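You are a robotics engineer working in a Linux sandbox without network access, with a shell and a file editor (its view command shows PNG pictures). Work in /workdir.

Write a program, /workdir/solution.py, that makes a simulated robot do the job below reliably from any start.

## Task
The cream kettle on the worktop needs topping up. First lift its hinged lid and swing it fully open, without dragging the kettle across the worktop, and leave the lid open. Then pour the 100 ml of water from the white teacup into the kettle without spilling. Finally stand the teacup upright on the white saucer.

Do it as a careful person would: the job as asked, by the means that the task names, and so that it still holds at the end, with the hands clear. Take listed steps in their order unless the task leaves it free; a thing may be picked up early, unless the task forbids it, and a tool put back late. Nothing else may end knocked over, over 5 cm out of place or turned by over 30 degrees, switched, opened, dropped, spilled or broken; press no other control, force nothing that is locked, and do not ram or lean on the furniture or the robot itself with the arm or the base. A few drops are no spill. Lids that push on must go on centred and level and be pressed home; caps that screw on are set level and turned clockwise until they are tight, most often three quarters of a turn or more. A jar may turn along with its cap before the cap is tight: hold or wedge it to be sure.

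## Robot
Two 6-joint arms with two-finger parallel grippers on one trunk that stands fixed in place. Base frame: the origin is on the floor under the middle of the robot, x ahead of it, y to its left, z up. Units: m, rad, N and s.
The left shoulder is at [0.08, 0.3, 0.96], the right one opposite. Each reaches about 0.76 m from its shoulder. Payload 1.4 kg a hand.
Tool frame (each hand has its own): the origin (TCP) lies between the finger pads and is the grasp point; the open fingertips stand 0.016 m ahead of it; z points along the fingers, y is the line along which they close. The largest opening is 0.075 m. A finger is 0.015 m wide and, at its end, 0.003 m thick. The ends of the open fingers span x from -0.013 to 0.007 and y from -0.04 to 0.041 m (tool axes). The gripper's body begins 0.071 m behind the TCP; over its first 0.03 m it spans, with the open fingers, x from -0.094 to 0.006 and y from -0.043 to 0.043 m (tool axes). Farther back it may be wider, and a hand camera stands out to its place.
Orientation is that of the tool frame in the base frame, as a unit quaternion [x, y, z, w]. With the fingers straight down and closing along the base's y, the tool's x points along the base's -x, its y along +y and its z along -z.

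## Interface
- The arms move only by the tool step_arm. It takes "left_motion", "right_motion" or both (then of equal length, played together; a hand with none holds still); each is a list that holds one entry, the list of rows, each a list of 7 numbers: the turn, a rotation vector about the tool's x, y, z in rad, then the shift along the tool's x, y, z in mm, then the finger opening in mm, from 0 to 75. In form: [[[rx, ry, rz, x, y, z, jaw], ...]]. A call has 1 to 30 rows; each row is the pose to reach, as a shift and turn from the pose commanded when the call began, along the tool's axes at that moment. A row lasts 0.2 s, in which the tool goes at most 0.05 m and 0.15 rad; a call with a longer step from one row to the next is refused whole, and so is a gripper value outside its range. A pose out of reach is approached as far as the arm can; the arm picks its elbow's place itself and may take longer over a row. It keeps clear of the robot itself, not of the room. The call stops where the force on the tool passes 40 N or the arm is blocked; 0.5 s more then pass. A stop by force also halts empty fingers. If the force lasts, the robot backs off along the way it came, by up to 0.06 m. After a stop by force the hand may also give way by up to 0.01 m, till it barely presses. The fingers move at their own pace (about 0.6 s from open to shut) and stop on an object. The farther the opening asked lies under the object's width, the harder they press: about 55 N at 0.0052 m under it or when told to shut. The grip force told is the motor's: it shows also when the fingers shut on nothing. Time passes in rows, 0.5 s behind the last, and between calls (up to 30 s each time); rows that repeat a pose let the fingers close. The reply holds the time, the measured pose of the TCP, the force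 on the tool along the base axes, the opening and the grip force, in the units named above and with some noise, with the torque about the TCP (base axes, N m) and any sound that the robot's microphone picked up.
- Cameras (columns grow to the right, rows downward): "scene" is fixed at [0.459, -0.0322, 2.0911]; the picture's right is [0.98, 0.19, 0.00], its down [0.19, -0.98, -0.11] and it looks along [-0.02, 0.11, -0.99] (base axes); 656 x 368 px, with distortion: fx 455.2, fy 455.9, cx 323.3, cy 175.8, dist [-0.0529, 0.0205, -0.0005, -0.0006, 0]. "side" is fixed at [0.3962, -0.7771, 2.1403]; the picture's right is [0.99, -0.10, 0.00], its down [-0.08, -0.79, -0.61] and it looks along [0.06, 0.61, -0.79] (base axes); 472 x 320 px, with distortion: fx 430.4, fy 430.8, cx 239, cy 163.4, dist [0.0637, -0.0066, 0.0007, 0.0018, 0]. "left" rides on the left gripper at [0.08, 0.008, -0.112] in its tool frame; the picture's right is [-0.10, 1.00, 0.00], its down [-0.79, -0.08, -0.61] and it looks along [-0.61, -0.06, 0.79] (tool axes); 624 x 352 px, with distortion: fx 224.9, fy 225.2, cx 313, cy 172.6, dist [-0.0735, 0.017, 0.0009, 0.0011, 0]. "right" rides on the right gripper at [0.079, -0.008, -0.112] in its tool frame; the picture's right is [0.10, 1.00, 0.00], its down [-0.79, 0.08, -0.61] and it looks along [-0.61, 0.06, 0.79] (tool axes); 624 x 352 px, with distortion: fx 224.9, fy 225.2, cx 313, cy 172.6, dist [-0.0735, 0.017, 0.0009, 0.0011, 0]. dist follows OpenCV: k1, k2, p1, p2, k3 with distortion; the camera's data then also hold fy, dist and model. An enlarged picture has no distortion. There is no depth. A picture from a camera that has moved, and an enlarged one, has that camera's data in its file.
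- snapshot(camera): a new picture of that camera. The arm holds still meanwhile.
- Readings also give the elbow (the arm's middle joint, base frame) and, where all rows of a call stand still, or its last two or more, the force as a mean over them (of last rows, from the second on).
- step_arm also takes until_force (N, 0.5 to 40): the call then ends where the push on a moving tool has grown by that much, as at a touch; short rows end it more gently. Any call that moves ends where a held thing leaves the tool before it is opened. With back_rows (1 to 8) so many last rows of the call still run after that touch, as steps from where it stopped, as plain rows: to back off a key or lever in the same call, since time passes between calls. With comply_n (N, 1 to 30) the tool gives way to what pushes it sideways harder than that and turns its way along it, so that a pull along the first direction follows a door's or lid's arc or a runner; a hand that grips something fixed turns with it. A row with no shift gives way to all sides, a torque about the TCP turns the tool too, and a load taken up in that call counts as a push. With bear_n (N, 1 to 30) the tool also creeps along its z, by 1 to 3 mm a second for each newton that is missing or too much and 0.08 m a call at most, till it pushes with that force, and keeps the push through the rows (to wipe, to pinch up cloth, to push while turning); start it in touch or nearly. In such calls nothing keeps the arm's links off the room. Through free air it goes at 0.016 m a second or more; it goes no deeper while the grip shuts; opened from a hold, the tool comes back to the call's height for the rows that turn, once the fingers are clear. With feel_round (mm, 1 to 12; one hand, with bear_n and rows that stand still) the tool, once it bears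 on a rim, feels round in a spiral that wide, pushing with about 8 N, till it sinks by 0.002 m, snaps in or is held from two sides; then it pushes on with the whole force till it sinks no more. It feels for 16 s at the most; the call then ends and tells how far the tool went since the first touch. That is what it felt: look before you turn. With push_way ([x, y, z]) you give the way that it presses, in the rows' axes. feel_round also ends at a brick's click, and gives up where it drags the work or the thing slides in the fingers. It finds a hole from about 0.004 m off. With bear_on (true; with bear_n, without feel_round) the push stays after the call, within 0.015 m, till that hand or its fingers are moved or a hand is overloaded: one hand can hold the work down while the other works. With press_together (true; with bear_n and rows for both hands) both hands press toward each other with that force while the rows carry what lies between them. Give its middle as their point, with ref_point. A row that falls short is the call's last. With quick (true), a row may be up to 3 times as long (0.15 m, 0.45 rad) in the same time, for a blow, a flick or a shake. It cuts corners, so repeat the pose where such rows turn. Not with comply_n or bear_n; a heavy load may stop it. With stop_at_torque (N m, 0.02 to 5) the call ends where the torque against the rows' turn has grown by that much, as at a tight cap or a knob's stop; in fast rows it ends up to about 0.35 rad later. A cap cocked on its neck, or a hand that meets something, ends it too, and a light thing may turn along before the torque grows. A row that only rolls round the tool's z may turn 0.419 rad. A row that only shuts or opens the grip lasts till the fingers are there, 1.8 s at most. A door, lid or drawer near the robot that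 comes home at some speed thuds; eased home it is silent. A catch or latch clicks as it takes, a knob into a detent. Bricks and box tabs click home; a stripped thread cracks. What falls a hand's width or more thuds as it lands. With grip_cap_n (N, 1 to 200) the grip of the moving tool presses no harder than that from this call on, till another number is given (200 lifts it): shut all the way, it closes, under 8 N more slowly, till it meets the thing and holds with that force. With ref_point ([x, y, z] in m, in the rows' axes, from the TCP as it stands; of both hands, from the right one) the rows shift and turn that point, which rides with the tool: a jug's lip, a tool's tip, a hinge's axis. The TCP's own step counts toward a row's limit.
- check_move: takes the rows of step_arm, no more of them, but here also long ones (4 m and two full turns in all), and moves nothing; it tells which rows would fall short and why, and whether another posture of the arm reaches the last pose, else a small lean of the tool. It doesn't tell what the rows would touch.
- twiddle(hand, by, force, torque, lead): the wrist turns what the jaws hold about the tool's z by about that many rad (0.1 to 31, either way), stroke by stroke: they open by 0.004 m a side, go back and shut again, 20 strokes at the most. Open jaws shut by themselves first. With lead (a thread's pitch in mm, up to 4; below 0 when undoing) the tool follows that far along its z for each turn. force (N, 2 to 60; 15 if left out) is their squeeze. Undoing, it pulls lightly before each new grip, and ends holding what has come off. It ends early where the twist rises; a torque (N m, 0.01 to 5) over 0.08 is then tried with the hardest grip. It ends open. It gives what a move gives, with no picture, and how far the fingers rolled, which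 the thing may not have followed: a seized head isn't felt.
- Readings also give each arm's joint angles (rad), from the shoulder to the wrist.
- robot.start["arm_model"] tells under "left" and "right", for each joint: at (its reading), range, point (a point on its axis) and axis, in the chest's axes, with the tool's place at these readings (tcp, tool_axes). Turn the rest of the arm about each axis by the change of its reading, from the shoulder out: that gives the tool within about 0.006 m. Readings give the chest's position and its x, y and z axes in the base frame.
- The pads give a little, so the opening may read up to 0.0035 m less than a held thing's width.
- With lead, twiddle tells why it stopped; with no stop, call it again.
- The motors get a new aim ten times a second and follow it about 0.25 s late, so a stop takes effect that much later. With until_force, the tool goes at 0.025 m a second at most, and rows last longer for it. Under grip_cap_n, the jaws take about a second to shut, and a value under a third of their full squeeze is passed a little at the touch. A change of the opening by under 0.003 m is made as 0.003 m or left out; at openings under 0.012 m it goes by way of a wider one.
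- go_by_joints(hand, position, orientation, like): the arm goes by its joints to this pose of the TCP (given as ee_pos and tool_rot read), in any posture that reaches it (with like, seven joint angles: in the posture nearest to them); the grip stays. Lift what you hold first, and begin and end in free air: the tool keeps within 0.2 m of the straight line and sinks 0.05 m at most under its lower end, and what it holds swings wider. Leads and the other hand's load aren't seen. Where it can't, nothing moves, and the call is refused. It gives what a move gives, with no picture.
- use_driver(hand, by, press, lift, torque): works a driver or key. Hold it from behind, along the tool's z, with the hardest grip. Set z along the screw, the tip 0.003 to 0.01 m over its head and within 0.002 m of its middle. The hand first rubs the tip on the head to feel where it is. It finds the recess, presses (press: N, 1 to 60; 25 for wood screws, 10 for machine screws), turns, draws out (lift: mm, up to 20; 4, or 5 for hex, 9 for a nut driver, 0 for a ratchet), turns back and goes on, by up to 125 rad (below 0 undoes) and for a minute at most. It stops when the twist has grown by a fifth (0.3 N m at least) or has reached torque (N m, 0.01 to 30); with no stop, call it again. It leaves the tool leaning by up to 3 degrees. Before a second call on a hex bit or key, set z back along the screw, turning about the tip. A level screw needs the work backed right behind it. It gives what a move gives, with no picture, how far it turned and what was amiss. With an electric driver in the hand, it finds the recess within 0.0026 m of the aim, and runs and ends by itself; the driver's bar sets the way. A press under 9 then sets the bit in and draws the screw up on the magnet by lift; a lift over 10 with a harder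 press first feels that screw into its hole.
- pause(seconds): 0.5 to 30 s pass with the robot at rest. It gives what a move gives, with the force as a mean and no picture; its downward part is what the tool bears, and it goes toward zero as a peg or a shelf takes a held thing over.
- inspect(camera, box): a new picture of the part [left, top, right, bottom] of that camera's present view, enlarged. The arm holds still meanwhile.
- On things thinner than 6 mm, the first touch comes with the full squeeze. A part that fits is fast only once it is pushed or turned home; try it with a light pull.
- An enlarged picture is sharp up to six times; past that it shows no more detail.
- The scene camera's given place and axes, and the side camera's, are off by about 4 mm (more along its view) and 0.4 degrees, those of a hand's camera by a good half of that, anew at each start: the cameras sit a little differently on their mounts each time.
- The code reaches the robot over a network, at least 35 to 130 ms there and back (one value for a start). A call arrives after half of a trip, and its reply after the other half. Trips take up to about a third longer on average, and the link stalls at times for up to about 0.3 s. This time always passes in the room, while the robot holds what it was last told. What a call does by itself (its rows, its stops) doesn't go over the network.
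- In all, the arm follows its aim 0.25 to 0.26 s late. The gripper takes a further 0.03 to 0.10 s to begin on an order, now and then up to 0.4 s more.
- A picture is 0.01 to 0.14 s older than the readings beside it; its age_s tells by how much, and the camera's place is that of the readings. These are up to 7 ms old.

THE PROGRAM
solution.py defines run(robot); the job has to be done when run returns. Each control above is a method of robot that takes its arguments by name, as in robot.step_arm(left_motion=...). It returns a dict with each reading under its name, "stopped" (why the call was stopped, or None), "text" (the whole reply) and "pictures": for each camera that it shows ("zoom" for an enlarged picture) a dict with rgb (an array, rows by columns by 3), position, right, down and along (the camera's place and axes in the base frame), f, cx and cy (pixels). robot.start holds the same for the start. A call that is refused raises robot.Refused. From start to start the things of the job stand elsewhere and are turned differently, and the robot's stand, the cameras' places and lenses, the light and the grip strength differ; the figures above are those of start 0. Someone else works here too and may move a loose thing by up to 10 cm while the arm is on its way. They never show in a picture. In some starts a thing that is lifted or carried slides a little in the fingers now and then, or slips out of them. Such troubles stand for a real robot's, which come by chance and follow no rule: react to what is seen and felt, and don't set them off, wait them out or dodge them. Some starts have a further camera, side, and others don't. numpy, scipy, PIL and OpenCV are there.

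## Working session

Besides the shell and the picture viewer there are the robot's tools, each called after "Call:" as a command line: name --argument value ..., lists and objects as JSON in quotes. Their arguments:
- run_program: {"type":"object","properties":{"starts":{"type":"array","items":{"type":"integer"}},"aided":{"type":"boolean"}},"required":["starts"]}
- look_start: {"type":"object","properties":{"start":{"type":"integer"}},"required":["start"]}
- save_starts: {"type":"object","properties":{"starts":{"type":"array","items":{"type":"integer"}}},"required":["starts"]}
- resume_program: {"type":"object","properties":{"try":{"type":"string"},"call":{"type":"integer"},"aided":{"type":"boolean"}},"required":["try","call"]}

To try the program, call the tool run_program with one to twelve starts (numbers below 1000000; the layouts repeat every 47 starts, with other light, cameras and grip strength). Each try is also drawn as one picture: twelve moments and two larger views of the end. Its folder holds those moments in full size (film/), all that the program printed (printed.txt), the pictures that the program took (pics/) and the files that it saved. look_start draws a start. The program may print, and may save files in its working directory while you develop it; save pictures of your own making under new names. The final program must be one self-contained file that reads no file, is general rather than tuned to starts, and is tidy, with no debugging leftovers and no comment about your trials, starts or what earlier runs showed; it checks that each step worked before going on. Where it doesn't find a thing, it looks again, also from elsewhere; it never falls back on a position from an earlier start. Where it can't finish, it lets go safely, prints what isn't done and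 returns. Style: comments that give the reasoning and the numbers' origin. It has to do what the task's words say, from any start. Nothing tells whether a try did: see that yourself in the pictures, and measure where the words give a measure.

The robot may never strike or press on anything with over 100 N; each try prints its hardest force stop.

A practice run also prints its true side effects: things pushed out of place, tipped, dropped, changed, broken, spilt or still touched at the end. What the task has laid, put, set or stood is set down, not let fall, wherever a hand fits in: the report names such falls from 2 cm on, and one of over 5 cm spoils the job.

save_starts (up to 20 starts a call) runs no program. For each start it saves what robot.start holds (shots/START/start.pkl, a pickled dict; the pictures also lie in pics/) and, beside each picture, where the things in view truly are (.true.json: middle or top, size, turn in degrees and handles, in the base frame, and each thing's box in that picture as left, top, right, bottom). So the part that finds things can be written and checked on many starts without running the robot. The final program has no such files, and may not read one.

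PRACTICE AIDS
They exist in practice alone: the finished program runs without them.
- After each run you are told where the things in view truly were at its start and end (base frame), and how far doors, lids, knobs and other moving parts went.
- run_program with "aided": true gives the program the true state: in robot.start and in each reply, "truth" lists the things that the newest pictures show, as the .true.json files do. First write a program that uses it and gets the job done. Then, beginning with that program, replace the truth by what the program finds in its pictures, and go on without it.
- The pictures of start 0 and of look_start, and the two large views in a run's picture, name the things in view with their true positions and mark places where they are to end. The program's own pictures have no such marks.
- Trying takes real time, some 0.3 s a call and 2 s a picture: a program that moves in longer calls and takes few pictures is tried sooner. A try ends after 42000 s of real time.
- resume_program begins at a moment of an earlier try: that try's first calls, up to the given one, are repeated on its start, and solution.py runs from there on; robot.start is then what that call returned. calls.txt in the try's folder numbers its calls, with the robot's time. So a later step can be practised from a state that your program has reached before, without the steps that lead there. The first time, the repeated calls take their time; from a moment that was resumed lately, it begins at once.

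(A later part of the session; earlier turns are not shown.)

```bash
cd /workdir && cat src/e_rig.py src/f_scout.py
```

```text
# ---------------------------------------------------------------------------- the robot

# N m for 1 rad, from how far each joint gave way under the forces that the robot reported.
JOINT_STIFFNESS = np.array([80.0, 80.0, 80.0, 10.0, 10.0, 10.0])
FULL_SQUEEZE = 200      # lifts the cap on the grip


class Setback(Exception):
    """A step didn't work; the message says why."""


def timed(path, clock, times):
    return np.stack([np.interp(times, clock, joint) for joint in np.transpose(path)], -1)


class Rig:
    """The robot's calls, in terms of joint paths, true poses and pictures."""

    def __init__(self, robot):
        self.robot, self.reading, self.sight = robot, robot.start, Sight()
        self.jaw = {hand: JAW_OPEN for hand in SIDE}
        self.fixed_cameras = [c for c in ("scene", "side") if c in robot.start["pictures"]]

    def joints(self, hand):
        return np.delete(np.array(self.reading[hand + "_joint angles"], float), 2)

    def tool(self, hand):
        return self.sight.arm(hand, self.joints(hand))[0]

    def width(self, hand):
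        return self.reading[hand + "_width"]

    def note(self, reply):
        if "left_joint angles" in reply and "right_joint angles" in reply:
            self.reading = reply
        return reply

    def wrap(self, camera, data):
        return Picture(camera, data, {h: self.joints(h) for h in SIDE}, {h: self.width(h) for h in SIDE})

    def snapshot(self, camera):
        return self.wrap(camera, self.note(self.robot.snapshot(camera=camera))["pictures"][camera])

    def close_up(self, camera, point, radius):
        """A fixed camera's enlarged picture of a ball round point; None if that's out of its view."""
        whole = self.wrap(camera, self.robot.start["pictures"][camera])
        uv, depth = whole.pixels(self.sight.camera(whole), np.asarray(point)[None])
        half = radius * whole.focal[0] / depth[0]
        if not whole.inside(uv[0], 0):
            return None
        box = np.r_[np.maximum(uv[0] - half, 0), np.minimum(uv[0] + half, whole.size)]
        reply = self.note(self.robot.inspect(camera=camera, box=[int(round(v)) for v in box]))
        return self.wrap(camera, reply["pictures"]["zoom"])

    def send(self, moves, **options):
        """moves gives each hand's poses and the pose from which they count. Rows count from the last
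        command, so counting from the measured pose keeps the lead that sag and friction need."""
        for hand, (poses, origin) in moves.items():
            steps = inverse(origin) @ poses
            jaw = np.full(len(steps), 1000 * self.jaw[hand])
            options[hand + "_motion"] = [np.c_[to_vector(steps[:, :3, :3]), 1000 * steps[:, :3, 3], jaw].tolist()]
        stopped = self.note(self.robot.step_arm(**options))["stopped"]
        if stopped:
            raise Setback("the arm stopped (%s)" % stopped)

    def follow(self, hand, path, speed=0.2, spin=0.6, start=None):
        """Run along a joint path from start, or from where the arm is, easing in and out."""
        path = np.r_[[self.joints(hand) if start is None else start], path]
        poses = forward(hand, path)[0]
        distance, angle = gap(poses[:-1], poses[1:])
        clock = np.r_[0, np.cumsum(np.maximum(distance / speed, angle / spin) + 1e-6)]
        # Rows last 0.2 s; the pace rises over the first three of a call and falls over its last three.
        calls = int(clock[-1] / 0.2 / 26) + 1
        count = int(np.ceil(clock[-1] / calls / 0.2)) + 3
        pace = np.minimum(np.minimum(np.arange(1, count + 1), np.arange(count, 0, -1)), 4.0)
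        origin = poses[0]
        for call in range(calls):
            times = (call + np.cumsum(pace) / pace.sum()) * clock[-1] / calls
            rows = forward(hand, timed(path, clock, times))[0]
            self.send({hand: (rows, origin)})
            origin = rows[-1]

    def play(self, keys):
        """Take both hands as fast as rows allow through joint commands; the first are the present ones."""
        poses = {hand: forward(hand, q)[0] for hand, q in keys.items()}
        distance, angle = np.max([gap(p[:-1], p[1:]) for p in poses.values()], 0)
        clock = np.r_[0, np.cumsum(np.maximum(distance / 0.045, angle / 0.135) // 1 + 1)]
        times = np.arange(1, clock[-1] + 1)
        self.send({hand: (forward(hand, timed(q, clock, times))[0], poses[hand][0]) for hand, q in keys.items()})

    def readings(self, hand, poses):
        q, space = self.sight.readings_for(hand, poses)
        if space.min() < -0.3:
            raise Setback("the %s arm can't reach that far" % hand)
        return q

    def glide(self, hand, pose, speed=0.06, spin=0.35):
        """Go straight to a true tool pose."""
        self.follow(hand, self.readings(hand, between(self.tool(hand), pose, 12)[1:]), speed, spin)

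    def settle(self, hand, pose, within=0.0015, tries=4):
        """Friction leaves the tool some millimetres short; ask for the rest until it is there."""
        for _ in range(tries):
            distance, angle = gap(self.tool(hand), pose)
            if distance < within and angle < deg(2):
                break
            self.glide(hand, pose)

    def lead(self, hand, force=(0, 0, 0), at=(0, 0, 0), torque=(0, 0, 0)):
        """How far the joints' command has to lead for the hand to exert a torque, and a force at a point
        of its tool frame. Leading in the joints, unlike along the force, adds no sideways push."""
        q = self.joints(hand)
        tool, nudged = forward(hand, q)[0], forward(hand, q + 1e-6 * np.eye(6))[0]
        slopes = np.c_[nudged[:, :3, 3] - tool[:3, 3], to_vector(nudged[:, :3, :3] @ tool[:3, :3].T)] / 1e-6
        return slopes @ np.r_[force, torque + np.cross(tool[:3, :3] @ at, force)] / JOINT_STIFFNESS

    def lean(self, hand, force, at=(0, 0, 0)):
        self.follow(hand, np.linspace(0, 1, 8)[1:, None] * self.lead(hand, force, at) + self.joints(hand), 0.05, 0.3)

    def set_jaw(self, hand, jaw, squeeze=FULL_SQUEEZE):
        if jaw != self.jaw[hand]:
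            self.jaw[hand] = jaw
            self.send({hand: (np.tile(np.eye(4), (6, 1, 1)), np.eye(4))}, grip_cap_n=squeeze)


# ---------------------------------------------------------------------------- finding and reaching

WORK_AREA = (0.33, -0.58), (0.86, 0.56)     # the part of the worktop that the arms can serve
CLEAR_DEPTH = 0.42      # farther behind its front edge stand bottles and a dish as wide and white as the cup
HEIGHT = {"kettle": 0.2, "cup": CUP_TOP, "saucer": SAUCER_TOP}
EXTENT = {"kettle": 0.17, "cup": 0.09, "saucer": 0.11}
# Least share of a thing's outline that has to lie on edges; white on white shows weaker ones.
SUPPORT = {"kettle": 0.48, "cup": 0.38, "saucer": 0.38}
LEAST_OUTLINE = 60      # pixels
SURPRISE = 4.0          # standard deviations; a fit that needs more means that the thing was moved


class Scout(Rig):
    """Finds the things, keeps checking on them, and brings a hand to them."""

    def __init__(self, robot):
        super().__init__(robot)
        self.last_aim = None
        self.way_out = dict.fromkeys(SIDE)      # opening, shift and force that free a hand from its work

    def room(self, hand):
        return Room(self.sight, hand, self.joints(other(hand)), self.jaw[other(hand)])

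    # ---- looking

    def accept(self, picture, thing, others=()):
        """Take a picture into the estimate if it shows thing where that is believed to be. Gives None
        if too little of it is in view to tell. The other things help where they fit, too."""
        things = [thing] + [t for t in others if t != thing]
        while True:
            mean, cov, support, surprise = self.sight.fit(picture, things)
            misfits = [t for t in things[1:] if support[t][1] >= LEAST_OUTLINE and support[t][0] < SUPPORT[t]]
            shown = bool(support[thing][0] >= SUPPORT[thing] and surprise < SURPRISE)
            if not misfits and (shown or len(things) == 1):
                break
            things = [t for t in things if t not in misfits] if misfits else [thing]
        if support[thing][1] < LEAST_OUTLINE:
            return None
        if shown:
            self.sight.mean, self.sight.cov = mean, cov
        return shown

    def close_ups(self, thing):
        for camera in self.fixed_cameras:
            picture = self.close_up(camera, self.sight.pose(thing)[:3, 3] + HEIGHT[thing] / 2 * Z, EXTENT[thing])
            if picture:
                yield picture

    def confirm(self, thing, fresh=False):
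        """Whether the fixed cameras' enlarged pictures show a standing thing where it is believed to be;
        None if it is hidden from them."""
        seen, verdicts = [], []
        for picture in self.close_ups(thing):
            if fresh and not seen:
                # A whole picture gives the place only roughly.
                spot = self.sight.pose(thing)[:2, 3]
                pose = self.sight.search(picture, thing, spot - 0.02, spot + 0.02, count=1)[0][1]
                self.sight.put(thing, pose, six(0.008, 0, 0, 0.1))
            elif thing == "kettle":
                self.allow_for_nudge(picture, thing)
            verdicts.append(self.accept(picture, thing))
            seen += [picture] * bool(verdicts[-1])
        if thing == "cup" and seen:
            here, best = self.face_handle(seen, 10, fresh)
            for picture in seen if best > here + 10 else ():
                self.accept(picture, thing)
            return bool(best > 8) or not fresh       # a dish of the same size has no handle
        return True if seen else False if False in verdicts else None

    def allow_for_nudge(self, picture, thing):
        """A round thing that was turned a little still half fits where it was. So a freer fit is tried,
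        and the estimate is left that free where it fits clearly better."""
        cov, tight = self.sight.cov.copy(), self.sight.fit(picture, [thing]).support[thing][0]
        if tight < 0.75:
            self.sight.loosen(thing, six(0.01, 0, 0, 0.2))
            if self.sight.fit(picture, [thing]).support[thing][0] < tight + 0.1:
                self.sight.cov = cov

    def face_handle(self, pictures, margin, fresh=False):
        """A fit can't find the cup's thin handle from far off, so try it all the way round. Gives the
        marks where it is believed and the best ones; if these lead by margin, the estimate turns."""
        turns = deg(np.arange(0, 360, 2))
        marks, lengths = sum(self.sight.handle_marks(picture, turns) for picture in pictures)
        # A handle that was seen before gets the benefit of the doubt as far as it is hidden now.
        here = marks[[-1, 0, 1]].max() + (not fresh) * 0.2 * max(lengths[marks.argmax()] - lengths[0], 0)
        if marks.max() > here + margin:
            self.sight.put("cup", self.sight.pose("cup") @ frame(rot(Z, turns[marks.argmax()])), six(0.003, 0, 0, 0.03))
        return here, marks.max()

    def overviews(self):
        """Whole pictures: of the fixed cameras, then of each free hand from over the worktop's front."""
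        for camera in self.fixed_cameras * 2:
            yield self.snapshot(camera)
        for hand, side in SIDE.items():
            if hand != self.sight.holder:
                for azimuth in (0.3, -0.6):
                    self.follow(hand, np.linspace(self.joints(hand), self.readings(hand, frame(
                        aim(azimuth * side, 1.15, 0), [0.3, 0.3 * side, 1.2])), 20))
                    picture = self.snapshot(hand)
                    self.follow(hand, np.linspace(self.joints(hand), PARK[hand], 20))
                    yield picture

    def find(self, thing, full=False):
        """Make sure where a standing thing is, and search for it if it isn't where it was."""
        if thing in self.sight.base:
            self.sight.loosen(thing, six(0.002, 0, 0, 0.03))
            if self.confirm(thing):
                return
        low, high = np.array(WORK_AREA)
        if thing != "kettle":
            high[0] = self.sight.edge + CLEAR_DEPTH
        for picture in self.overviews():
            for _, pose in self.sight.search(picture, thing, low, high, full=full):
                self.sight.put(thing, pose, six(0.03 if picture.camera in SIDE else 0.01, 0, 0, 0.1))
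                if self.confirm(thing, fresh=True) or (picture.camera in SIDE and self.accept(picture, thing)):
                    return
        raise Setback("the %s wasn't found" % thing)

    def watch(self, hand, thing, needed=True):
        """Correct the estimate by the hand's own view of the thing that it is coming to."""
        self.sight.loosen(thing, six(0.0015, 0, 0, 0.02))
        picture = self.snapshot(hand)
        verdict = self.accept(picture, thing, self.sight.base)
        if verdict is False or (needed and not verdict):
            # A view against a dark or cream background may be poor, so the fixed cameras decide.
            if not self.confirm(thing):
                raise Setback("the %s isn't where it was" % thing)
            self.sight.loosen((hand, "play"), 2 * Sight.PLAY)
            verdict = self.accept(picture, thing, self.sight.base)
        if thing == "cup" and verdict and np.diff(self.face_handle([picture], 25)) > 25:
            raise Setback("the cup isn't turned as it was")

    # ---- moving

    def route(self, hand, goal):
        """Joint path to a tool pose, with the cup if the hand holds it."""
        if self.sight.holder == hand:
            held = self.sight.pose("cup")
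            path = cup_route(self.room(hand), held, self.tool(hand) @ held, goal @ held)
        else:
            path = free_route(self.room(hand), self.joints(hand), self.readings(hand, goal), self.jaw[hand])
        if path is None:
            raise Setback("the %s arm found no free way" % hand)
        return path

    def travel(self, hand, goal, look):
        """Go to the pose that goal() gives, with a look from a hand's breadth away and one on arrival."""
        # Water sloshes little at 0.1 m/s.
        pace = (0.1, 0.35) if self.sight.holder == hand else (0.18, 0.6)
        self.last_aim = (hand, self.readings(hand, goal()))
        for short in (0.22, 0.09):
            path = self.route(hand, goal())
            far = np.flatnonzero(gap(self.sight.arm(hand, path)[0], goal())[0] > short)
            if len(far) > 3:
                self.follow(hand, path[:far[-1] + 1], *pace)
                look(False)
        self.follow(hand, self.route(hand, goal()), 0.08, 0.35)
        look(True)
        self.settle(hand, goal(), within=0.004)

    def reach(self, hand, thing, start, goal, jaw):
        """Bring the hand by way of start to goal, both in the thing's frame."""
        self.set_jaw(hand, jaw)
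        self.travel(hand, lambda: self.sight.pose(thing) @ start, lambda needed: self.watch(hand, thing, needed))
        self.way_out[hand] = (jaw, self.sight.pose(thing)[:3, :3] @ (start - goal)[:3, 3], None)
        for pose in between(start, goal, 8)[[2, 5]]:
            self.settle(hand, self.sight.pose(thing) @ pose, within=0.003, tries=2)
            self.watch(hand, thing)
        self.settle(hand, self.sight.pose(thing) @ goal, tries=8)
        if gap(self.tool(hand), self.sight.pose(thing) @ goal)[0] > 0.006:
            raise Setback("the %s hand didn't get to the %s" % (hand, thing))

    def leave(self, hand):
        """Let go, and back off the way that the hand came."""
        if self.way_out[hand]:
            (jaw, way, force), self.way_out[hand] = self.way_out[hand], None
            if force is not None:
                self.lean(hand, force)
            self.set_jaw(hand, jaw)
            self.settle(hand, shift(way) @ self.tool(hand), within=0.01, tries=2)

    def park(self, hand):
        self.leave(hand)
        if np.abs(self.joints(hand) - PARK[hand]).max() > 0.25:
            self.follow(hand, self.route(hand, self.sight.arm(hand, PARK[hand])[0]))

    # ---- getting started

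    def survey(self):
        """Clear the cameras' view, find everything, and let each hand learn its errors from the kettle."""
        if self.sight.edge is None:
            for hand in SIDE:
                if self.tool(hand)[2, 3] < WORKTOP + 0.09:
                    self.glide(hand, shift([-0.02, 0, 0.1]) @ self.tool(hand), speed=0.15)
                self.follow(hand, np.linspace(self.joints(hand), PARK[hand], 20))
        self.find("kettle")
        edges = (self.sight.front_edge(self.snapshot(camera)) for camera in self.fixed_cameras)
        self.sight.edge = next((edge for edge in edges if edge is not None), None)
        if self.sight.edge is None:
            raise Setback("the worktop's edge wasn't found")
        self.find("saucer")
        self.find("cup", full=True)
        for hand, side in SIDE.items():
            # From two sides, and twice as far off as an uncorrected hand may be wrong.
            for axes, place in ((aim(-0.5 * side, 0.8, -0.6 * side), [-0.16, 0.1 * side, 0.29]),
                                (aim(-0.5 * side, 0.6, 0), [-0.2, 0.22 * side, 0.21])):
                shifts = block(*[np.arange(-0.21, 0.211, 0.03)] * 2, (0.0, 0.04))
                poses = frame(axes, self.sight.pose("kettle")[:3, 3] + place + shifts)
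                _, space, clear = rate(self.room(hand), poses, self.jaw[hand])
                worth = np.minimum(space, 0.15) + 3 * np.minimum(clear, 0.05) - 0.3 * np.linalg.norm(shifts, axis=1)
                self.follow(hand, self.route(hand, poses[worth.argmax()]))
                self.watch(hand, "kettle")
            self.park(hand)
```

```bash
cd /workdir && cat src/b_sight.py; cat t_shut.py
```

```text
# ---------------------------------------------------------------------------- seeing
# A thing is drawn as convex parts: (frame it rides on, tone, points). Its outline in a picture is
# where the tone changes, and a fit moves that outline onto the picture's edges. PLAIN parts (the
# shiny spout and inside) and HIDDEN ones (the robot) only cover what lies behind them.

DARK, CREAM, WHITE, PLAIN, HIDDEN = 1, 2, 3, 4, 5


def model_parts():
    """For each thing its round parts, the same with those that tell how it is turned, and what the
    open lid lays bare."""
    round_dome, dome = turned(LID_PROFILE), turned(LID_PROFILE)
    cut = dome[:, 0] < LID_FRONT
    dome[cut, 2] = np.minimum(dome[cut, 2], 0.2005)
    dome[cut, 0] = LID_FRONT
    head = turned([(0.009, -KNOB_HALF), (KNOB_R, -0.002), (KNOB_R, 0.002), (0.009, KNOB_HALF)], 24, KNOB)
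    stem = turned([(0.005, -0.014), (0.005, -KNOB_HALF)], 12, KNOB)
    paddle = block((-0.0127, 0.0127), (-0.0127, 0.0127), (-0.002, 0.002)) @ rot(Z, -SWITCH_YAW) + SWITCH
    spout = np.array([SPOUT_TIP, [LID_FRONT, 0.04, KETTLE_TOP], [LID_FRONT, -0.04, KETTLE_TOP], [-0.06, 0, 0.17]])
    # Many rings, so that the body keeps its shape where only some of it is ahead of a camera.
    heights = np.linspace(KETTLE_FOOT, KETTLE_TOP, 12)
    radii = np.interp(heights, [KETTLE_FOOT, 0.03, 0.11, KETTLE_TOP], [0.0776, 0.0771, 0.0687, KETTLE_TOP_R])
    body = turned(zip(radii, heights))
    foot = turned([(KETTLE_FOOT_R - 0.0004, 0.0), (KETTLE_FOOT_R, KETTLE_FOOT)])
    saucer = turned([(0.04, 0.0), (SAUCER_R, SAUCER_TOP - 0.0015), (SAUCER_R, SAUCER_TOP - 0.0005)], 64)
    cup_bar = [CUP_HANDLE_R, CUP_HANDLE_HALF_WIDTH, CUP_HANDLE_R]
    round_parts = {"kettle": [("kettle", DARK, foot), ("kettle", CREAM, body), ("lid", DARK, round_dome)],
                   "cup": [("cup", WHITE, turned(CUP_PROFILE))],
                   "saucer": [("saucer", WHITE, saucer)]}
    plug = turned([(PLUG_R, LID_UNDERSIDE), (PLUG_R, HINGE[2])])
    plug[:, 0] = np.clip(plug[:, 0], *PLUG_ENDS)
    bare = [("kettle", PLAIN, turned([(KETTLE_TOP_R, KETTLE_TOP + 0.0005)])), ("lid", DARK, plug)]
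    kettle = round_parts["kettle"][:2] + [("kettle", PLAIN, spout), ("kettle", DARK, paddle)]
    kettle += [("kettle", DARK, rod(a, b, KETTLE_HANDLE_R)) for a, b in zip(KETTLE_HANDLE, KETTLE_HANDLE[1:])]
    kettle += [("lid", DARK, part) for part in (dome, head, stem)]
    cup = round_parts["cup"] + [("handle", WHITE, rod(a, b, cup_bar)) for a, b in zip(CUP_HANDLE, CUP_HANDLE[1:])]
    return round_parts, dict(round_parts, kettle=kettle, cup=cup), bare


ROUND_PARTS, PARTS, BARE_PARTS = model_parts()
FITTING = {"kettle": "lid", "cup": "handle"}       # parts that ride on frames of their own


def gripper_parts(jaw):
    """The gripper's convex parts in its tool frame, as measured in pictures."""
    parts = [block((-0.094, 0.006), (-0.043, 0.043), (-0.085, -0.062)),
             rod(np.array([-0.044, 0, -0.1]), np.array([-0.044, 0, -0.17]), 0.03)]
    for s in (1, -1):
        finger = np.concatenate([block((-0.009, 0.007), (0.0, 0.003), (0.017,)),
                                 block((-0.094, 0.007), (0.0, 0.026), (-0.05, -0.066))])
        parts.append((finger + [0, jaw / 2, 0]) * [1, s, 1])
    return parts


class Picture:
    """One picture with its camera's data and the readings of that moment."""

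    def __init__(self, camera, data, joints, jaws):
        self.camera, self.joints, self.jaws = camera, joints, jaws
        self.pose = frame(np.array([data["right"], data["down"], data["along"]]).T, data["position"])
        self.focal = np.array([data["f"], data.get("fy", data["f"])])
        self.centre = np.array([data["cx"], data["cy"]])
        self.dist = np.asarray(data.get("dist", np.zeros(5)), float)
        self.lab = cv2.cvtColor(np.asarray(data["rgb"], np.float32) / 255, cv2.COLOR_RGB2Lab)
        self.size = np.array(self.lab.shape[1::-1])
        # Worktop and walls fill most of any view, and the dark parts have under half their lightness.
        light = cv2.GaussianBlur(self.lab[..., 0], (0, 0), 0.8)
        self.paleness = np.clip((light / np.percentile(light, 80) - 0.5) / 0.2, 0, 1)[..., None]
        self.slopes = {}

    def pixels(self, pose, points):
        """Where points appear with the camera at pose (OpenCV's lens model), and their depth."""
        local = (points - pose[:3, 3]) @ pose[:3, :3]
        xy = local[..., :2] / np.maximum(local[..., 2:], 0.01)
        x, y = xy[..., 0], xy[..., 1]
        k1, k2, p1, p2, k3 = self.dist
        r2 = np.minimum(x * x + y * y, 4.0)     # the polynomial holds only within the field of view
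        gain = 1 + r2 * (k1 + r2 * (k2 + r2 * k3))
        bent = np.stack([x * gain + 2 * p1 * x * y + p2 * (r2 + 2 * x * x),
                         y * gain + 2 * p2 * x * y + p1 * (r2 + 2 * y * y)], -1)
        return bent * self.focal + self.centre, local[..., 2]

    def inside(self, uv, border=3):
        return ((uv >= border) & (uv <= self.size - 1 - border)).all(-1)

    def at(self, image, uv):
        """An image's values at uv, interpolated."""
        flat = uv.reshape(-1, 2).astype(np.float32)
        count = len(flat)
        flat = np.resize(flat, (count // 1024 + 1, 1024, 2))    # remap takes maps of limited width
        values = cv2.remap(image, flat, None, cv2.INTER_LINEAR, borderMode=cv2.BORDER_REPLICATE)
        return values.reshape(-1, image.shape[2])[:count].reshape(uv.shape[:-1] + image.shape[2:])

    def slope(self, blur):
        """Gradients of lightness and of yellowness, in units of the picture's own grain."""
        if blur not in self.slopes:
            layers = []
            for channel, least in ((0, 0.12), (2, 0.1)):
                smooth = cv2.GaussianBlur(self.lab[..., channel], (0, 0), blur)
                pair = np.stack(np.gradient(smooth)[::-1], -1)
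                layers.append(pair / max(2 * np.percentile(np.abs(pair), 40), least / blur))
            self.slopes[blur] = np.concatenate(layers, -1).astype(np.float32)
        return self.slopes[blur]

    def edge(self, uv, normal, tone, blur):
        """Strength of the edge that a part of this tone would make at uv, less what runs across it."""
        g = self.at(self.slope(blur), uv)
        light = g[..., 0] * normal[..., 0] + g[..., 1] * normal[..., 1]
        yellow = g[..., 2] * normal[..., 0] + g[..., 3] * normal[..., 1]
        across = np.abs(g[..., 0] * normal[..., 1] - g[..., 1] * normal[..., 0])
        strength = np.where(tone == DARK, (light - across) / 4,
                            np.where(tone == CREAM, -yellow, np.abs(light) - 2 * across))
        return np.maximum(strength, 0)

    def shade_fits(self, uv, normal, tone, blur):
        """From 0 to 1: whether it is as dark or as pale just inside the outline as the tone asks."""
        pale = self.at(self.paleness, uv - (1 + blur) * normal)[..., 0]
        return np.where(tone == DARK, 1 - 0.8 * pale, 0.2 + 0.8 * pale)

    def agreement(self, uv, normal, tone, blur):
        """From 0 to 1 for each outline point; capped, so that one hard edge can't outvote the rest."""
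        strength = self.edge(uv, normal, tone, blur)
        return strength / (strength + 2.0) * self.shade_fits(uv, normal, tone, blur) * self.inside(uv)


class Outline:
    """The visible outline of some parts: the frame each point rides on, its place there, its look."""

    def __init__(self, picture, camera, frames, parts, hidden=(), spacing=4.0):
        layers = [(name, tone, points, carry(frames[name], points)) for name, tone, points in parts]
        layers += [("", HIDDEN, None, points) for points in hidden]
        eye = camera[:3, 3]

        def distance(layer):
            # Parts stacked on one axis hide each other in the order of their height from the eye.
            points = layer[3]
            way = np.r_[points[:, :2].mean(0), np.clip(eye[2], points[:, 2].min(), points[:, 2].max())] - eye
            return np.linalg.norm(way) + 0.3 * max(way[2], 0.0)

        layers.sort(key=distance, reverse=True)
        labels = np.full(picture.size[::-1], -1, np.int16)
        drawn = []
        for index, (name, tone, points, world) in enumerate(layers):
            uv, depth = picture.pixels(camera, world)
            ahead = depth > 0.015
            if ahead.sum() < 3:
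                continue
            uv = np.clip(uv[ahead], -2000, 2000)
            hull = cv2.convexHull(uv.astype(np.float32), returnPoints=False)[:, 0]
            cv2.fillConvexPoly(labels, np.round(uv[hull] * 8).astype(np.int32), index, shift=3)
            if tone >= PLAIN:
                cv2.polylines(labels, [np.round(uv[hull]).astype(np.int32)], True, index, 4)
                continue
            ends = np.r_[hull, hull[0]]
            run = np.linalg.norm(np.diff(np.clip(uv[ends], 0, picture.size), axis=0), axis=1)
            run = np.r_[0, np.cumsum(run + 1e-6)]
            steps = np.arange(0, run[-1], max(spacing, run[-1] / 150))
            local = np.stack([np.interp(steps, run, points[ahead][ends, k]) for k in range(3)], -1)
            way = unit(np.diff(uv[ends], axis=0))[np.searchsorted(run, steps, "right") - 1]
            drawn.append((index, name, tone, local, np.stack([way[:, 1], -way[:, 0]], -1)))

        self.labels, self.size = labels, picture.size
        self.tones = np.array([layer[1] for layer in layers] + [0])
        self.owners = np.array([layer[0] for layer in layers] + [""])
        columns = [(np.zeros(0, "U6"), np.zeros(0, int), np.zeros((0, 3)), np.zeros((0, 2)))]
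        for index, name, tone, local, normal in drawn:
            uv = picture.pixels(camera, carry(frames[name], local))[0]
            within, beyond = self.label(uv - 1.5 * normal), self.label(uv + 2 * normal)
            behind = self.tones[beyond]
            shows = picture.inside(uv) & (within == index) & (behind < PLAIN)
            shows &= (behind != tone) | ((tone == WHITE) & (self.owners[beyond] != name))
            # Where a pale part ends in front of a dark one, the edge looks like the dark one's.
            flipped = (behind == DARK)[shows]
            columns.append((np.full(len(flipped), name), np.where(flipped, DARK, tone), local[shows],
                            np.where(flipped[:, None], -1, 1) * normal[shows]))
        self.rides, self.tone, self.local, self.normal = (np.concatenate(c) for c in zip(*columns))

    def label(self, uv):
        spot = np.clip(np.round(uv).astype(int), 0, self.size - 1)
        return self.labels[spot[..., 1], spot[..., 0]]

    def of(self, thing):
        return (self.rides == thing) | (self.rides == FITTING.get(thing))

    def points(self, frames):
        world = np.empty_like(self.local)
        for name in set(self.rides):
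            mine = self.rides == name
            world[mine] = carry(frames[name], self.local[mine])
        return world


CHANCE = 0.2        # the agreement that an outline finds where there is nothing but grain

# The new estimate; for each thing the share of its visible outline that lies on edges, with that
# outline's length in pixels; and by how many standard deviations the estimate would change.
Fit = namedtuple("Fit", "mean cov support surprise")


def six(across, up, lean, turn):
    """Spreads of a pose: level shift, upward shift, lean and turn about the upright."""
    return np.array([across, across, up, lean, lean, turn])


class Sight:
    """An iterated Kalman filter over the things' poses and the errors of the arms and cameras."""

    # Constant joint offsets, a shift at the arm's foot and one at the tool, and the elbow's sag
    # explain the hands' true poses to about 2 mm and 0.35 degrees; "play" stands for the rest and
    # fades as the arm moves on. The cameras' spreads are those that the robot's description gives.
    PLAY = deg([0.15, 0.15, 0.2, 0.3, 0.3, 0.3])
    ARM_SPREADS = {"joints": deg([0.8, 1.0, 2.2, 3.5, 2.2, 3.0]), "foot": np.full(3, 0.012),
                   "tool": np.full(3, 0.004), "sag": deg([1.0]), "play": PLAY,
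                   "mount": six(0.0015, 0.002, deg(0.25), deg(0.25))}
    FIXED_CAMERA = six(0.004, 0.007, deg(0.4), deg(0.4))

    def __init__(self):
        spreads = {thing: np.full(6, 1e-4) for thing in PARTS}
        spreads["lid"] = np.array([1e-3])
        spreads.update({camera: self.FIXED_CAMERA for camera in ("scene", "side")})
        spreads.update({(hand, k): v for hand in SIDE for k, v in self.ARM_SPREADS.items()})
        ends = np.cumsum([len(v) for v in spreads.values()])
        self.slot = {k: np.arange(e - len(v), e) for (k, v), e in zip(spreads.items(), ends)}
        self.mean = np.zeros(ends[-1])
        self.cov = np.diag(np.concatenate(list(spreads.values())) ** 2)
        self.base = {}          # the pose from which each known thing's six numbers count
        self.holder = None      # the hand whose tool frame carries the cup's base pose
        self.edge = None        # x of the worktop's front
        self.seen_at = {}
        self.failed_aims = []   # hands and joint readings that led to a setback
        self.random = np.random.default_rng(0)

    # ---- what is known

    def reset(self, key, spread, value=0.0):
        i = self.slot[key]
        self.cov[i, :] = self.cov[:, i] = 0.0
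        self.cov[i, i], self.mean[i] = np.square(spread), value

    def loosen(self, key, spread):
        """Allow for a change: spread is one for each number, or rows of changes that go together."""
        changes = np.diag(spread) if np.ndim(spread) == 1 else spread
        self.cov[np.ix_(self.slot[key], self.slot[key])] += changes.T @ changes

    def put(self, thing, pose, spread, holder=None):
        self.base[thing] = pose
        self.reset(thing, np.maximum(spread, 1e-4))
        if thing == "cup":
            self.holder = holder

    def spread(self, key):
        return np.sqrt(self.cov.diagonal()[self.slot[key]])

    @property
    def lid(self):
        return float(self.mean[self.slot["lid"]][0])

    def pose(self, thing, x=None):
        """A thing's pose in the base frame; for a held cup, in the holder's tool frame."""
        return self.base[thing] @ small_pose((self.mean if x is None else x)[self.slot[thing]])

    def parts(self, thing):
        return PARTS[thing] + (BARE_PARTS if thing == "kettle" and self.lid > deg(20) else [])

    def offsets(self, hand, q, x):
        # The sag goes with the forearm's lever about the elbow.
        error = x[self.slot[hand, "joints"]] + x[self.slot[hand, "play"]] + np.zeros_like(q)
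        error[..., 2] += x[self.slot[hand, "sag"]][0] * np.sin(q[..., 1] + q[..., 2] - FOREARM_BEND)
        return error

    def arm(self, hand, q, x=None):
        """Like forward(), but where the arm truly is at these joint readings."""
        x = self.mean if x is None else x
        tool, joints, axis = forward(hand, q + self.offsets(hand, q, x))
        foot = x[self.slot[hand, "foot"]]
        return shift(foot) @ tool @ shift(x[self.slot[hand, "tool"]]), joints + foot, axis

    def readings_for(self, hand, T):
        """Like solve(), but the joint readings at which the tool truly has these poses."""
        x = self.mean
        q = solve(hand, shift(-x[self.slot[hand, "foot"]]) @ T @ shift(-x[self.slot[hand, "tool"]]))
        readings = q[0] - self.offsets(hand, q[0], x)
        room = np.minimum(readings - JOINT_LOW, JOINT_HIGH - readings).min(-1)
        return readings, np.minimum(np.minimum(room, q[1]), readings[..., 2] - FOREARM_BEND - LEAST_ELBOW)

    def frames(self, joints, x=None):
        x = self.mean if x is None else x
        frames = {thing: self.pose(thing, x) for thing in self.base}
        if "kettle" in frames:
            frames["lid"] = frames["kettle"] @ lid_swing(x[self.slot["lid"]][0])
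        if self.holder:
            frames["cup"] = self.arm(self.holder, joints[self.holder], x)[0] @ frames["cup"]
        return dict(frames, handle=frames.get("cup"))

    def camera(self, picture, x=None):
        x, name = self.mean if x is None else x, picture.camera
        if name not in SIDE:
            return picture.pose @ small_pose(x[self.slot[name]])
        q = picture.joints[name]
        mount = inverse(forward(name, q)[0]) @ picture.pose @ small_pose(x[self.slot[name, "mount"]])
        return self.arm(name, q, x)[0] @ mount

    def screens(self, picture):
        """The parts of the robot that may hide things, and the worktop's front for a camera below it."""
        parts, eye = [], self.camera(picture)[:3, 3]
        if self.edge and eye[2] < WORKTOP:
            parts.append(block((self.edge,), eye[1] + np.linspace(-0.3, 0.3, 61), WORKTOP + 0.002 - np.linspace(0, 0.2, 21)))
        for hand in SIDE:
            tool, joints, _ = self.arm(hand, picture.joints[hand])
            parts += [carry(tool, part) for part in gripper_parts(picture.jaws[hand])]
            if hand != picture.camera:
                parts += [rod(a, b, 0.045) for a, b in zip(joints, joints[1:])]
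                parts.append(rod(*carry(tool, CAMERA_STALK), 0.019))
        return parts

    # ---- fitting

    def fade_play(self, picture):
        for hand in SIDE:
            q, i = picture.joints[hand], self.slot[hand, "play"]
            kept = np.exp(-np.linalg.norm(q - self.seen_at.get(hand, q)) / 0.8)
            self.mean[i] *= kept
            self.cov[i, :] *= kept
            self.cov[:, i] *= kept
            self.cov[i, i] += (1 - kept ** 2) * self.PLAY ** 2
            self.seen_at[hand] = q

    def fit(self, picture, things):
        """Fit these things to a picture; the estimate itself stays as it is."""
        self.fade_play(picture)
        named = list(things) + [FITTING[thing] for thing in things if thing in FITTING]
        keys = [key for key in named + [picture.camera] if key in self.slot]
        for hand in sorted({picture.camera, self.holder if "cup" in things else None} & set(SIDE)):
            keys += [(hand, k) for k in self.ARM_SPREADS]
        active = np.concatenate([self.slot[k] for k in keys])
        prior = self.cov[np.ix_(active, active)]
        stiffness = np.linalg.inv(prior)
        gain = self.cov[:, active] @ stiffness
        hidden = self.screens(picture)
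        parts = [p for thing in things for p in self.parts(thing)]
        parts += [(n, PLAIN, p) for thing in self.base if thing not in (*things, "saucer") for n, _, p in PARTS[thing]]

        def linearise(change, spacing):
            x = self.mean + gain @ change
            outline = Outline(picture, self.camera(picture, x), self.frames(picture.joints, x), parts, hidden, spacing)

            def where(x):
                return picture.pixels(self.camera(picture, x), outline.points(self.frames(picture.joints, x)))

            uv, depth = where(x)
            slopes = [(where(x + 1e-5 * (np.arange(len(x)) == i))[0] - uv) / 1e-5 for i in active]
            return outline, uv, picture.focal[0] / np.maximum(depth, 0.02) / 1000, np.stack(slopes, -1)

        # Coarse to fine: random draws from what is still possible, scored on blurred edges.
        change, cloud, nothing = np.zeros(len(active)), prior, Fit(self.mean, self.cov, dict.fromkeys(named, (0.0, 0)), 0.0)
        for blur, draws in ((4.0, 4000), (2.5, 2000), (1.5, 1000), (1.0, 600)):
            outline, uv, _, J = linearise(change, 6.0)
            if len(uv) < 10:
                return nothing
            tried = self.random.standard_normal((draws, len(active))) @ np.linalg.cholesky(cloud).T
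            tried[0] = 0.0
            moved = uv + (tried @ J.reshape(-1, len(active)).T).reshape(draws, -1, 2)
            cost = (((change + tried) @ stiffness) * (change + tried)).sum(1)
            score = picture.agreement(moved, outline.normal, outline.tone, blur).sum(1)
            along = np.einsum("pi,pij->pj", outline.normal, J)
            pinned = np.linalg.inv(stiffness + 2 * along.T @ along / len(uv) / blur ** 2)
            # Only the part of the best draw that shows in the picture is kept; the rest is chance.
            shows = along.T @ along
            change = np.linalg.solve(stiffness + shows, shows @ (change + tried[np.argmax(score - 0.1 * cost)]))
            cloud = (pinned + pinned.T) / 2

        # Then Gauss-Newton on the nearest edge along each point's normal. A point is good to half
        # a pixel or half a millimetre, and the errors of neighbouring points go together.
        for reach in (4.0, 3.0, 2.0, 2.0):
            outline, uv, per_mm, J = linearise(change, 4.0)
            if len(uv) < 10:
                return nothing
            noise = np.maximum(0.6, 0.5 * per_mm)
            offsets = noise[:, None] * np.linspace(-1.5, 1.5, 25) * reach
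            normal, tone = outline.normal[:, None], outline.tone[:, None]
            strength = picture.edge(uv[:, None] + offsets[..., None] * normal, normal, tone, 0.8)
            peak = strength.argmax(1)
            miss = offsets[np.arange(len(uv)), peak]
            found = (peak > 0) & (peak < 24) & (strength.max(1) > 1.5)
            found &= picture.shade_fits(uv, outline.normal, outline.tone, 1.0) > 0.3
            along = np.einsum("pi,pij->pj", outline.normal, J)
            step = np.zeros(len(active))
            for _ in range(4):
                weight = found / (1 + ((miss - along @ step) / noise) ** 2) / noise ** 2 / 6
                information = stiffness + along.T @ (weight[:, None] * along)
                step = np.linalg.solve(information, along.T @ (weight * miss) - stiffness @ change)
            change = change + step
        found &= np.abs(miss - along @ step) < 2 * noise
        cov = self.cov - gain @ (prior - np.linalg.inv(information)) @ gain.T
        # Dark before a dark background says little either way.
        blind = (outline.tone == DARK) & (picture.at(picture.paleness, uv + np.array([-2, 2])[:, None, None]
                                                     * outline.normal).max(0)[:, 0] < 0.1)
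        votes = np.where(blind & ~found, 0.3, 1.0)
        support = {t: (found[outline.of(t)].sum() / max(votes[outline.of(t)].sum(), 1), 4 * votes[outline.of(t)].sum())
                   for t in named}
        return Fit(self.mean + gain @ change, (cov + cov.T) / 2, support, np.sqrt(change @ stiffness @ change))

    # ---- searching

    def water(self, picture, places):
        """How much greener (Lab units) than its rim the inside of a cup at these places looks:
        3 to 6 with water in it, about 0 without. It needs a view from well above."""
        camera = self.camera(picture)
        inside, rim = (picture.at(picture.lab, picture.pixels(camera, places[:, None] + turned([ring], 12))[0])
                       for ring in ((0.012, 0.045), (CUP_R, CUP_TOP)))
        return np.median(rim[..., 1], 1) - np.median(inside[..., 1], 1)

    def handle_marks(self, picture, turns):
        """For each of these turns of the cup about its axis, by how many pixels more of its handle's
        outline lies on edges than would by chance, and how many are in view."""
        camera, frames, hidden = self.camera(picture), self.frames(picture.joints), self.screens(picture)
        if "kettle" in frames:
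            hidden += [carry(frames[name], points) for name, _, points in PARTS["kettle"]]
        marks = []
        for turn in turns:
            frames["handle"] = frames["cup"] @ frame(rot(Z, turn))
            outline = Outline(picture, camera, frames, PARTS["cup"], hidden, 2.0)
            mine = outline.rides == "handle"
            uv, normal = picture.pixels(camera, outline.points(frames)[mine])[0], outline.normal[mine]
            votes = picture.agreement(uv + np.array([-1.5, 0, 1.5])[:, None, None] * normal, normal, WHITE, 1.2)
            marks.append(((votes.max(0) - CHANCE).sum(), len(uv)))
        return 2.0 * np.transpose(marks)

    def front_edge(self, picture):
        """x of the worktop's front edge: the first line across a view from above on the way from the
        kettle to the robot. The worktop's grain makes steps of up to 2 Lab units, the edge 9 or more."""
        nearest = self.pose("kettle")[0, 3]
        xs, ys = np.arange(nearest, nearest - 0.5, -0.002), np.arange(-0.3, 0.3, 0.005)
        uv = picture.pixels(self.camera(picture), block(xs, ys, (WORKTOP,)))[0].reshape(len(xs), len(ys), 2)
        lab = cv2.blur(picture.at(picture.lab, uv), (5, 1))
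        steps = np.median(np.linalg.norm(lab[4:] - lab[:-4], axis=-1) * picture.inside(uv[4:]), axis=1)
        first = np.argmax(steps > 4.0)
        return xs[2 + first + np.argmax(steps[first:first + 4])] if steps[first] > 4.0 else None

    def search(self, picture, thing, low, high, count=3, full=False):
        """The likeliest poses of a standing thing between two corners, best first, with scores."""
        camera, frames = self.camera(picture), self.frames(picture.joints)
        hidden = self.screens(picture)
        hidden += [carry(frames[n], p) for other in self.base if other != thing and other != "saucer"
                   for n, _, p in PARTS[other]]

        def scores(x, y, yaw, parts, shifts, blur):
            pose = standing(x, y, yaw)
            own = {thing: pose, "handle": pose, "lid": pose @ lid_swing(self.lid)}
            outline = Outline(picture, camera, own, parts, (), 4.0)
            if len(outline.local) < 10:
                return np.zeros((2, len(shifts)))
            pick = np.linspace(0, len(outline.local) - 1, min(len(outline.local), 200)).astype(int)
            uv = picture.pixels(camera, outline.points(own)[pick] + shifts[:, None])[0]
            seen = picture.inside(uv) & (cover.label(uv) < 0)
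            votes = picture.agreement(uv, outline.normal[pick], outline.tone[pick], blur) * seen
            # What is hidden neither counts for a place nor fully against it.
            share = votes.sum(1) / (0.5 * seen.sum(1) + 0.5 * len(pick))
            if full and picture.camera not in SIDE:
                share *= np.clip(self.water(picture, shifts + [x, y, WORKTOP]) / 2.0, 0.4, 1.0)
            return share, (votes - CHANCE * seen).mean(1) * len(outline.local)

        cover = Outline(picture, camera, {}, [], hidden)
        middle = np.r_[(np.asarray(low) + high) / 2, WORKTOP]
        per_m = picture.focal[0] / np.linalg.norm(middle - camera[:3, 3])
        pace, tile = 0.003, 0.12
        blur = float(np.clip(np.round(per_m * pace * 0.6, 1), 1.0, 3.0))
        round_parts = [p for p in ROUND_PARTS[thing] if p[0] != "lid" or self.lid < deg(10)]
        shifts = block(*[np.arange(-tile / 2, tile / 2, pace)] * 2, (0.0,))
        spots, marks = [], []
        for x, y in zip(*grid(*(np.arange(a + tile / 2, b + tile / 2, tile) for a, b in zip(low, high)))):
            spots.append(shifts[:, :2] + [x, y])
            marks.append(scores(x, y, 0.0, round_parts, shifts, blur)[0])
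        spots, marks = np.concatenate(spots), np.concatenate(marks)
        marks[(spots > high).any(1)] = 0.0
        results = []
        near = block(*[np.arange(-0.014, 0.0141, 0.002)] * 2, (0.0,))
        yaws = deg(np.arange(0, 360, 6)) if len(PARTS[thing]) > 1 else [0.0]
        for _ in range(count):
            spot = spots[marks.argmax()]
            marks[np.linalg.norm(spots - spot, axis=1) < 0.025] = 0.0
            # The turn that explains the most edges wins, or hiding the handle would do as well.
            shares, totals = np.stack([scores(*spot, yaw, self.parts(thing), near, blur) for yaw in yaws], 1)
            i, j = np.unravel_index(totals.argmax(), totals.shape)
            results.append((shares[i, j], standing(*(spot + near[j, :2]), yaws[i])))
        return sorted(results, key=lambda result: -result[0])
from core import *
import pickle,sys,glob,re
def load(e):
    S=Sight(); S.mean,S.cov,S.base,S.holder,S.seen_at=[x.copy() if hasattr(x,'copy') else x for x in e['state']]; S.edge=e.get('edge'); return S
def pic(e):
    d=dict(e['pic']); d['rgb']=cv2.imdecode(d['rgb'],1); return Picture(e['cam'],d,e['joints'],e['jaws'])
if __name__=='__main__':
  for run in sorted(glob.glob('runs/047_*')+glob.glob('runs/050_*')+glob.glob('runs/055_*')):
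    T=open(run+'/trace.txt').read().split('\n'); L=pickle.load(open(run+'/log.pkl','rb'))
    k=[i for i,l in enumerate(T) if re.search(r'tilt (8[5-9]|9\d)/',l)]
    if not k: continue
    last=int(re.search(r'fit (\d+)',T[k[0]])[1])
    idx=[last-1]
    while L[idx[0]]['cam'] not in SIDE: idx.insert(0,idx[0]-1)
    out=[]
    for i in idx:
        r=[]
        for angle in (LID_DOWN,LID_OPEN):
            S=load(L[last]); S.loosen('kettle',six(0.002,0,0,0.03)); S.reset('lid',deg(1.5),angle)
            r.append('%.2f/%d'%S.fit(pic(L[i]),['kettle']).support['lid'])
        out.append(L[i]['cam']+' '+' '.join(r))
    print(run[5:],' | '.join(out),flush=True)
```

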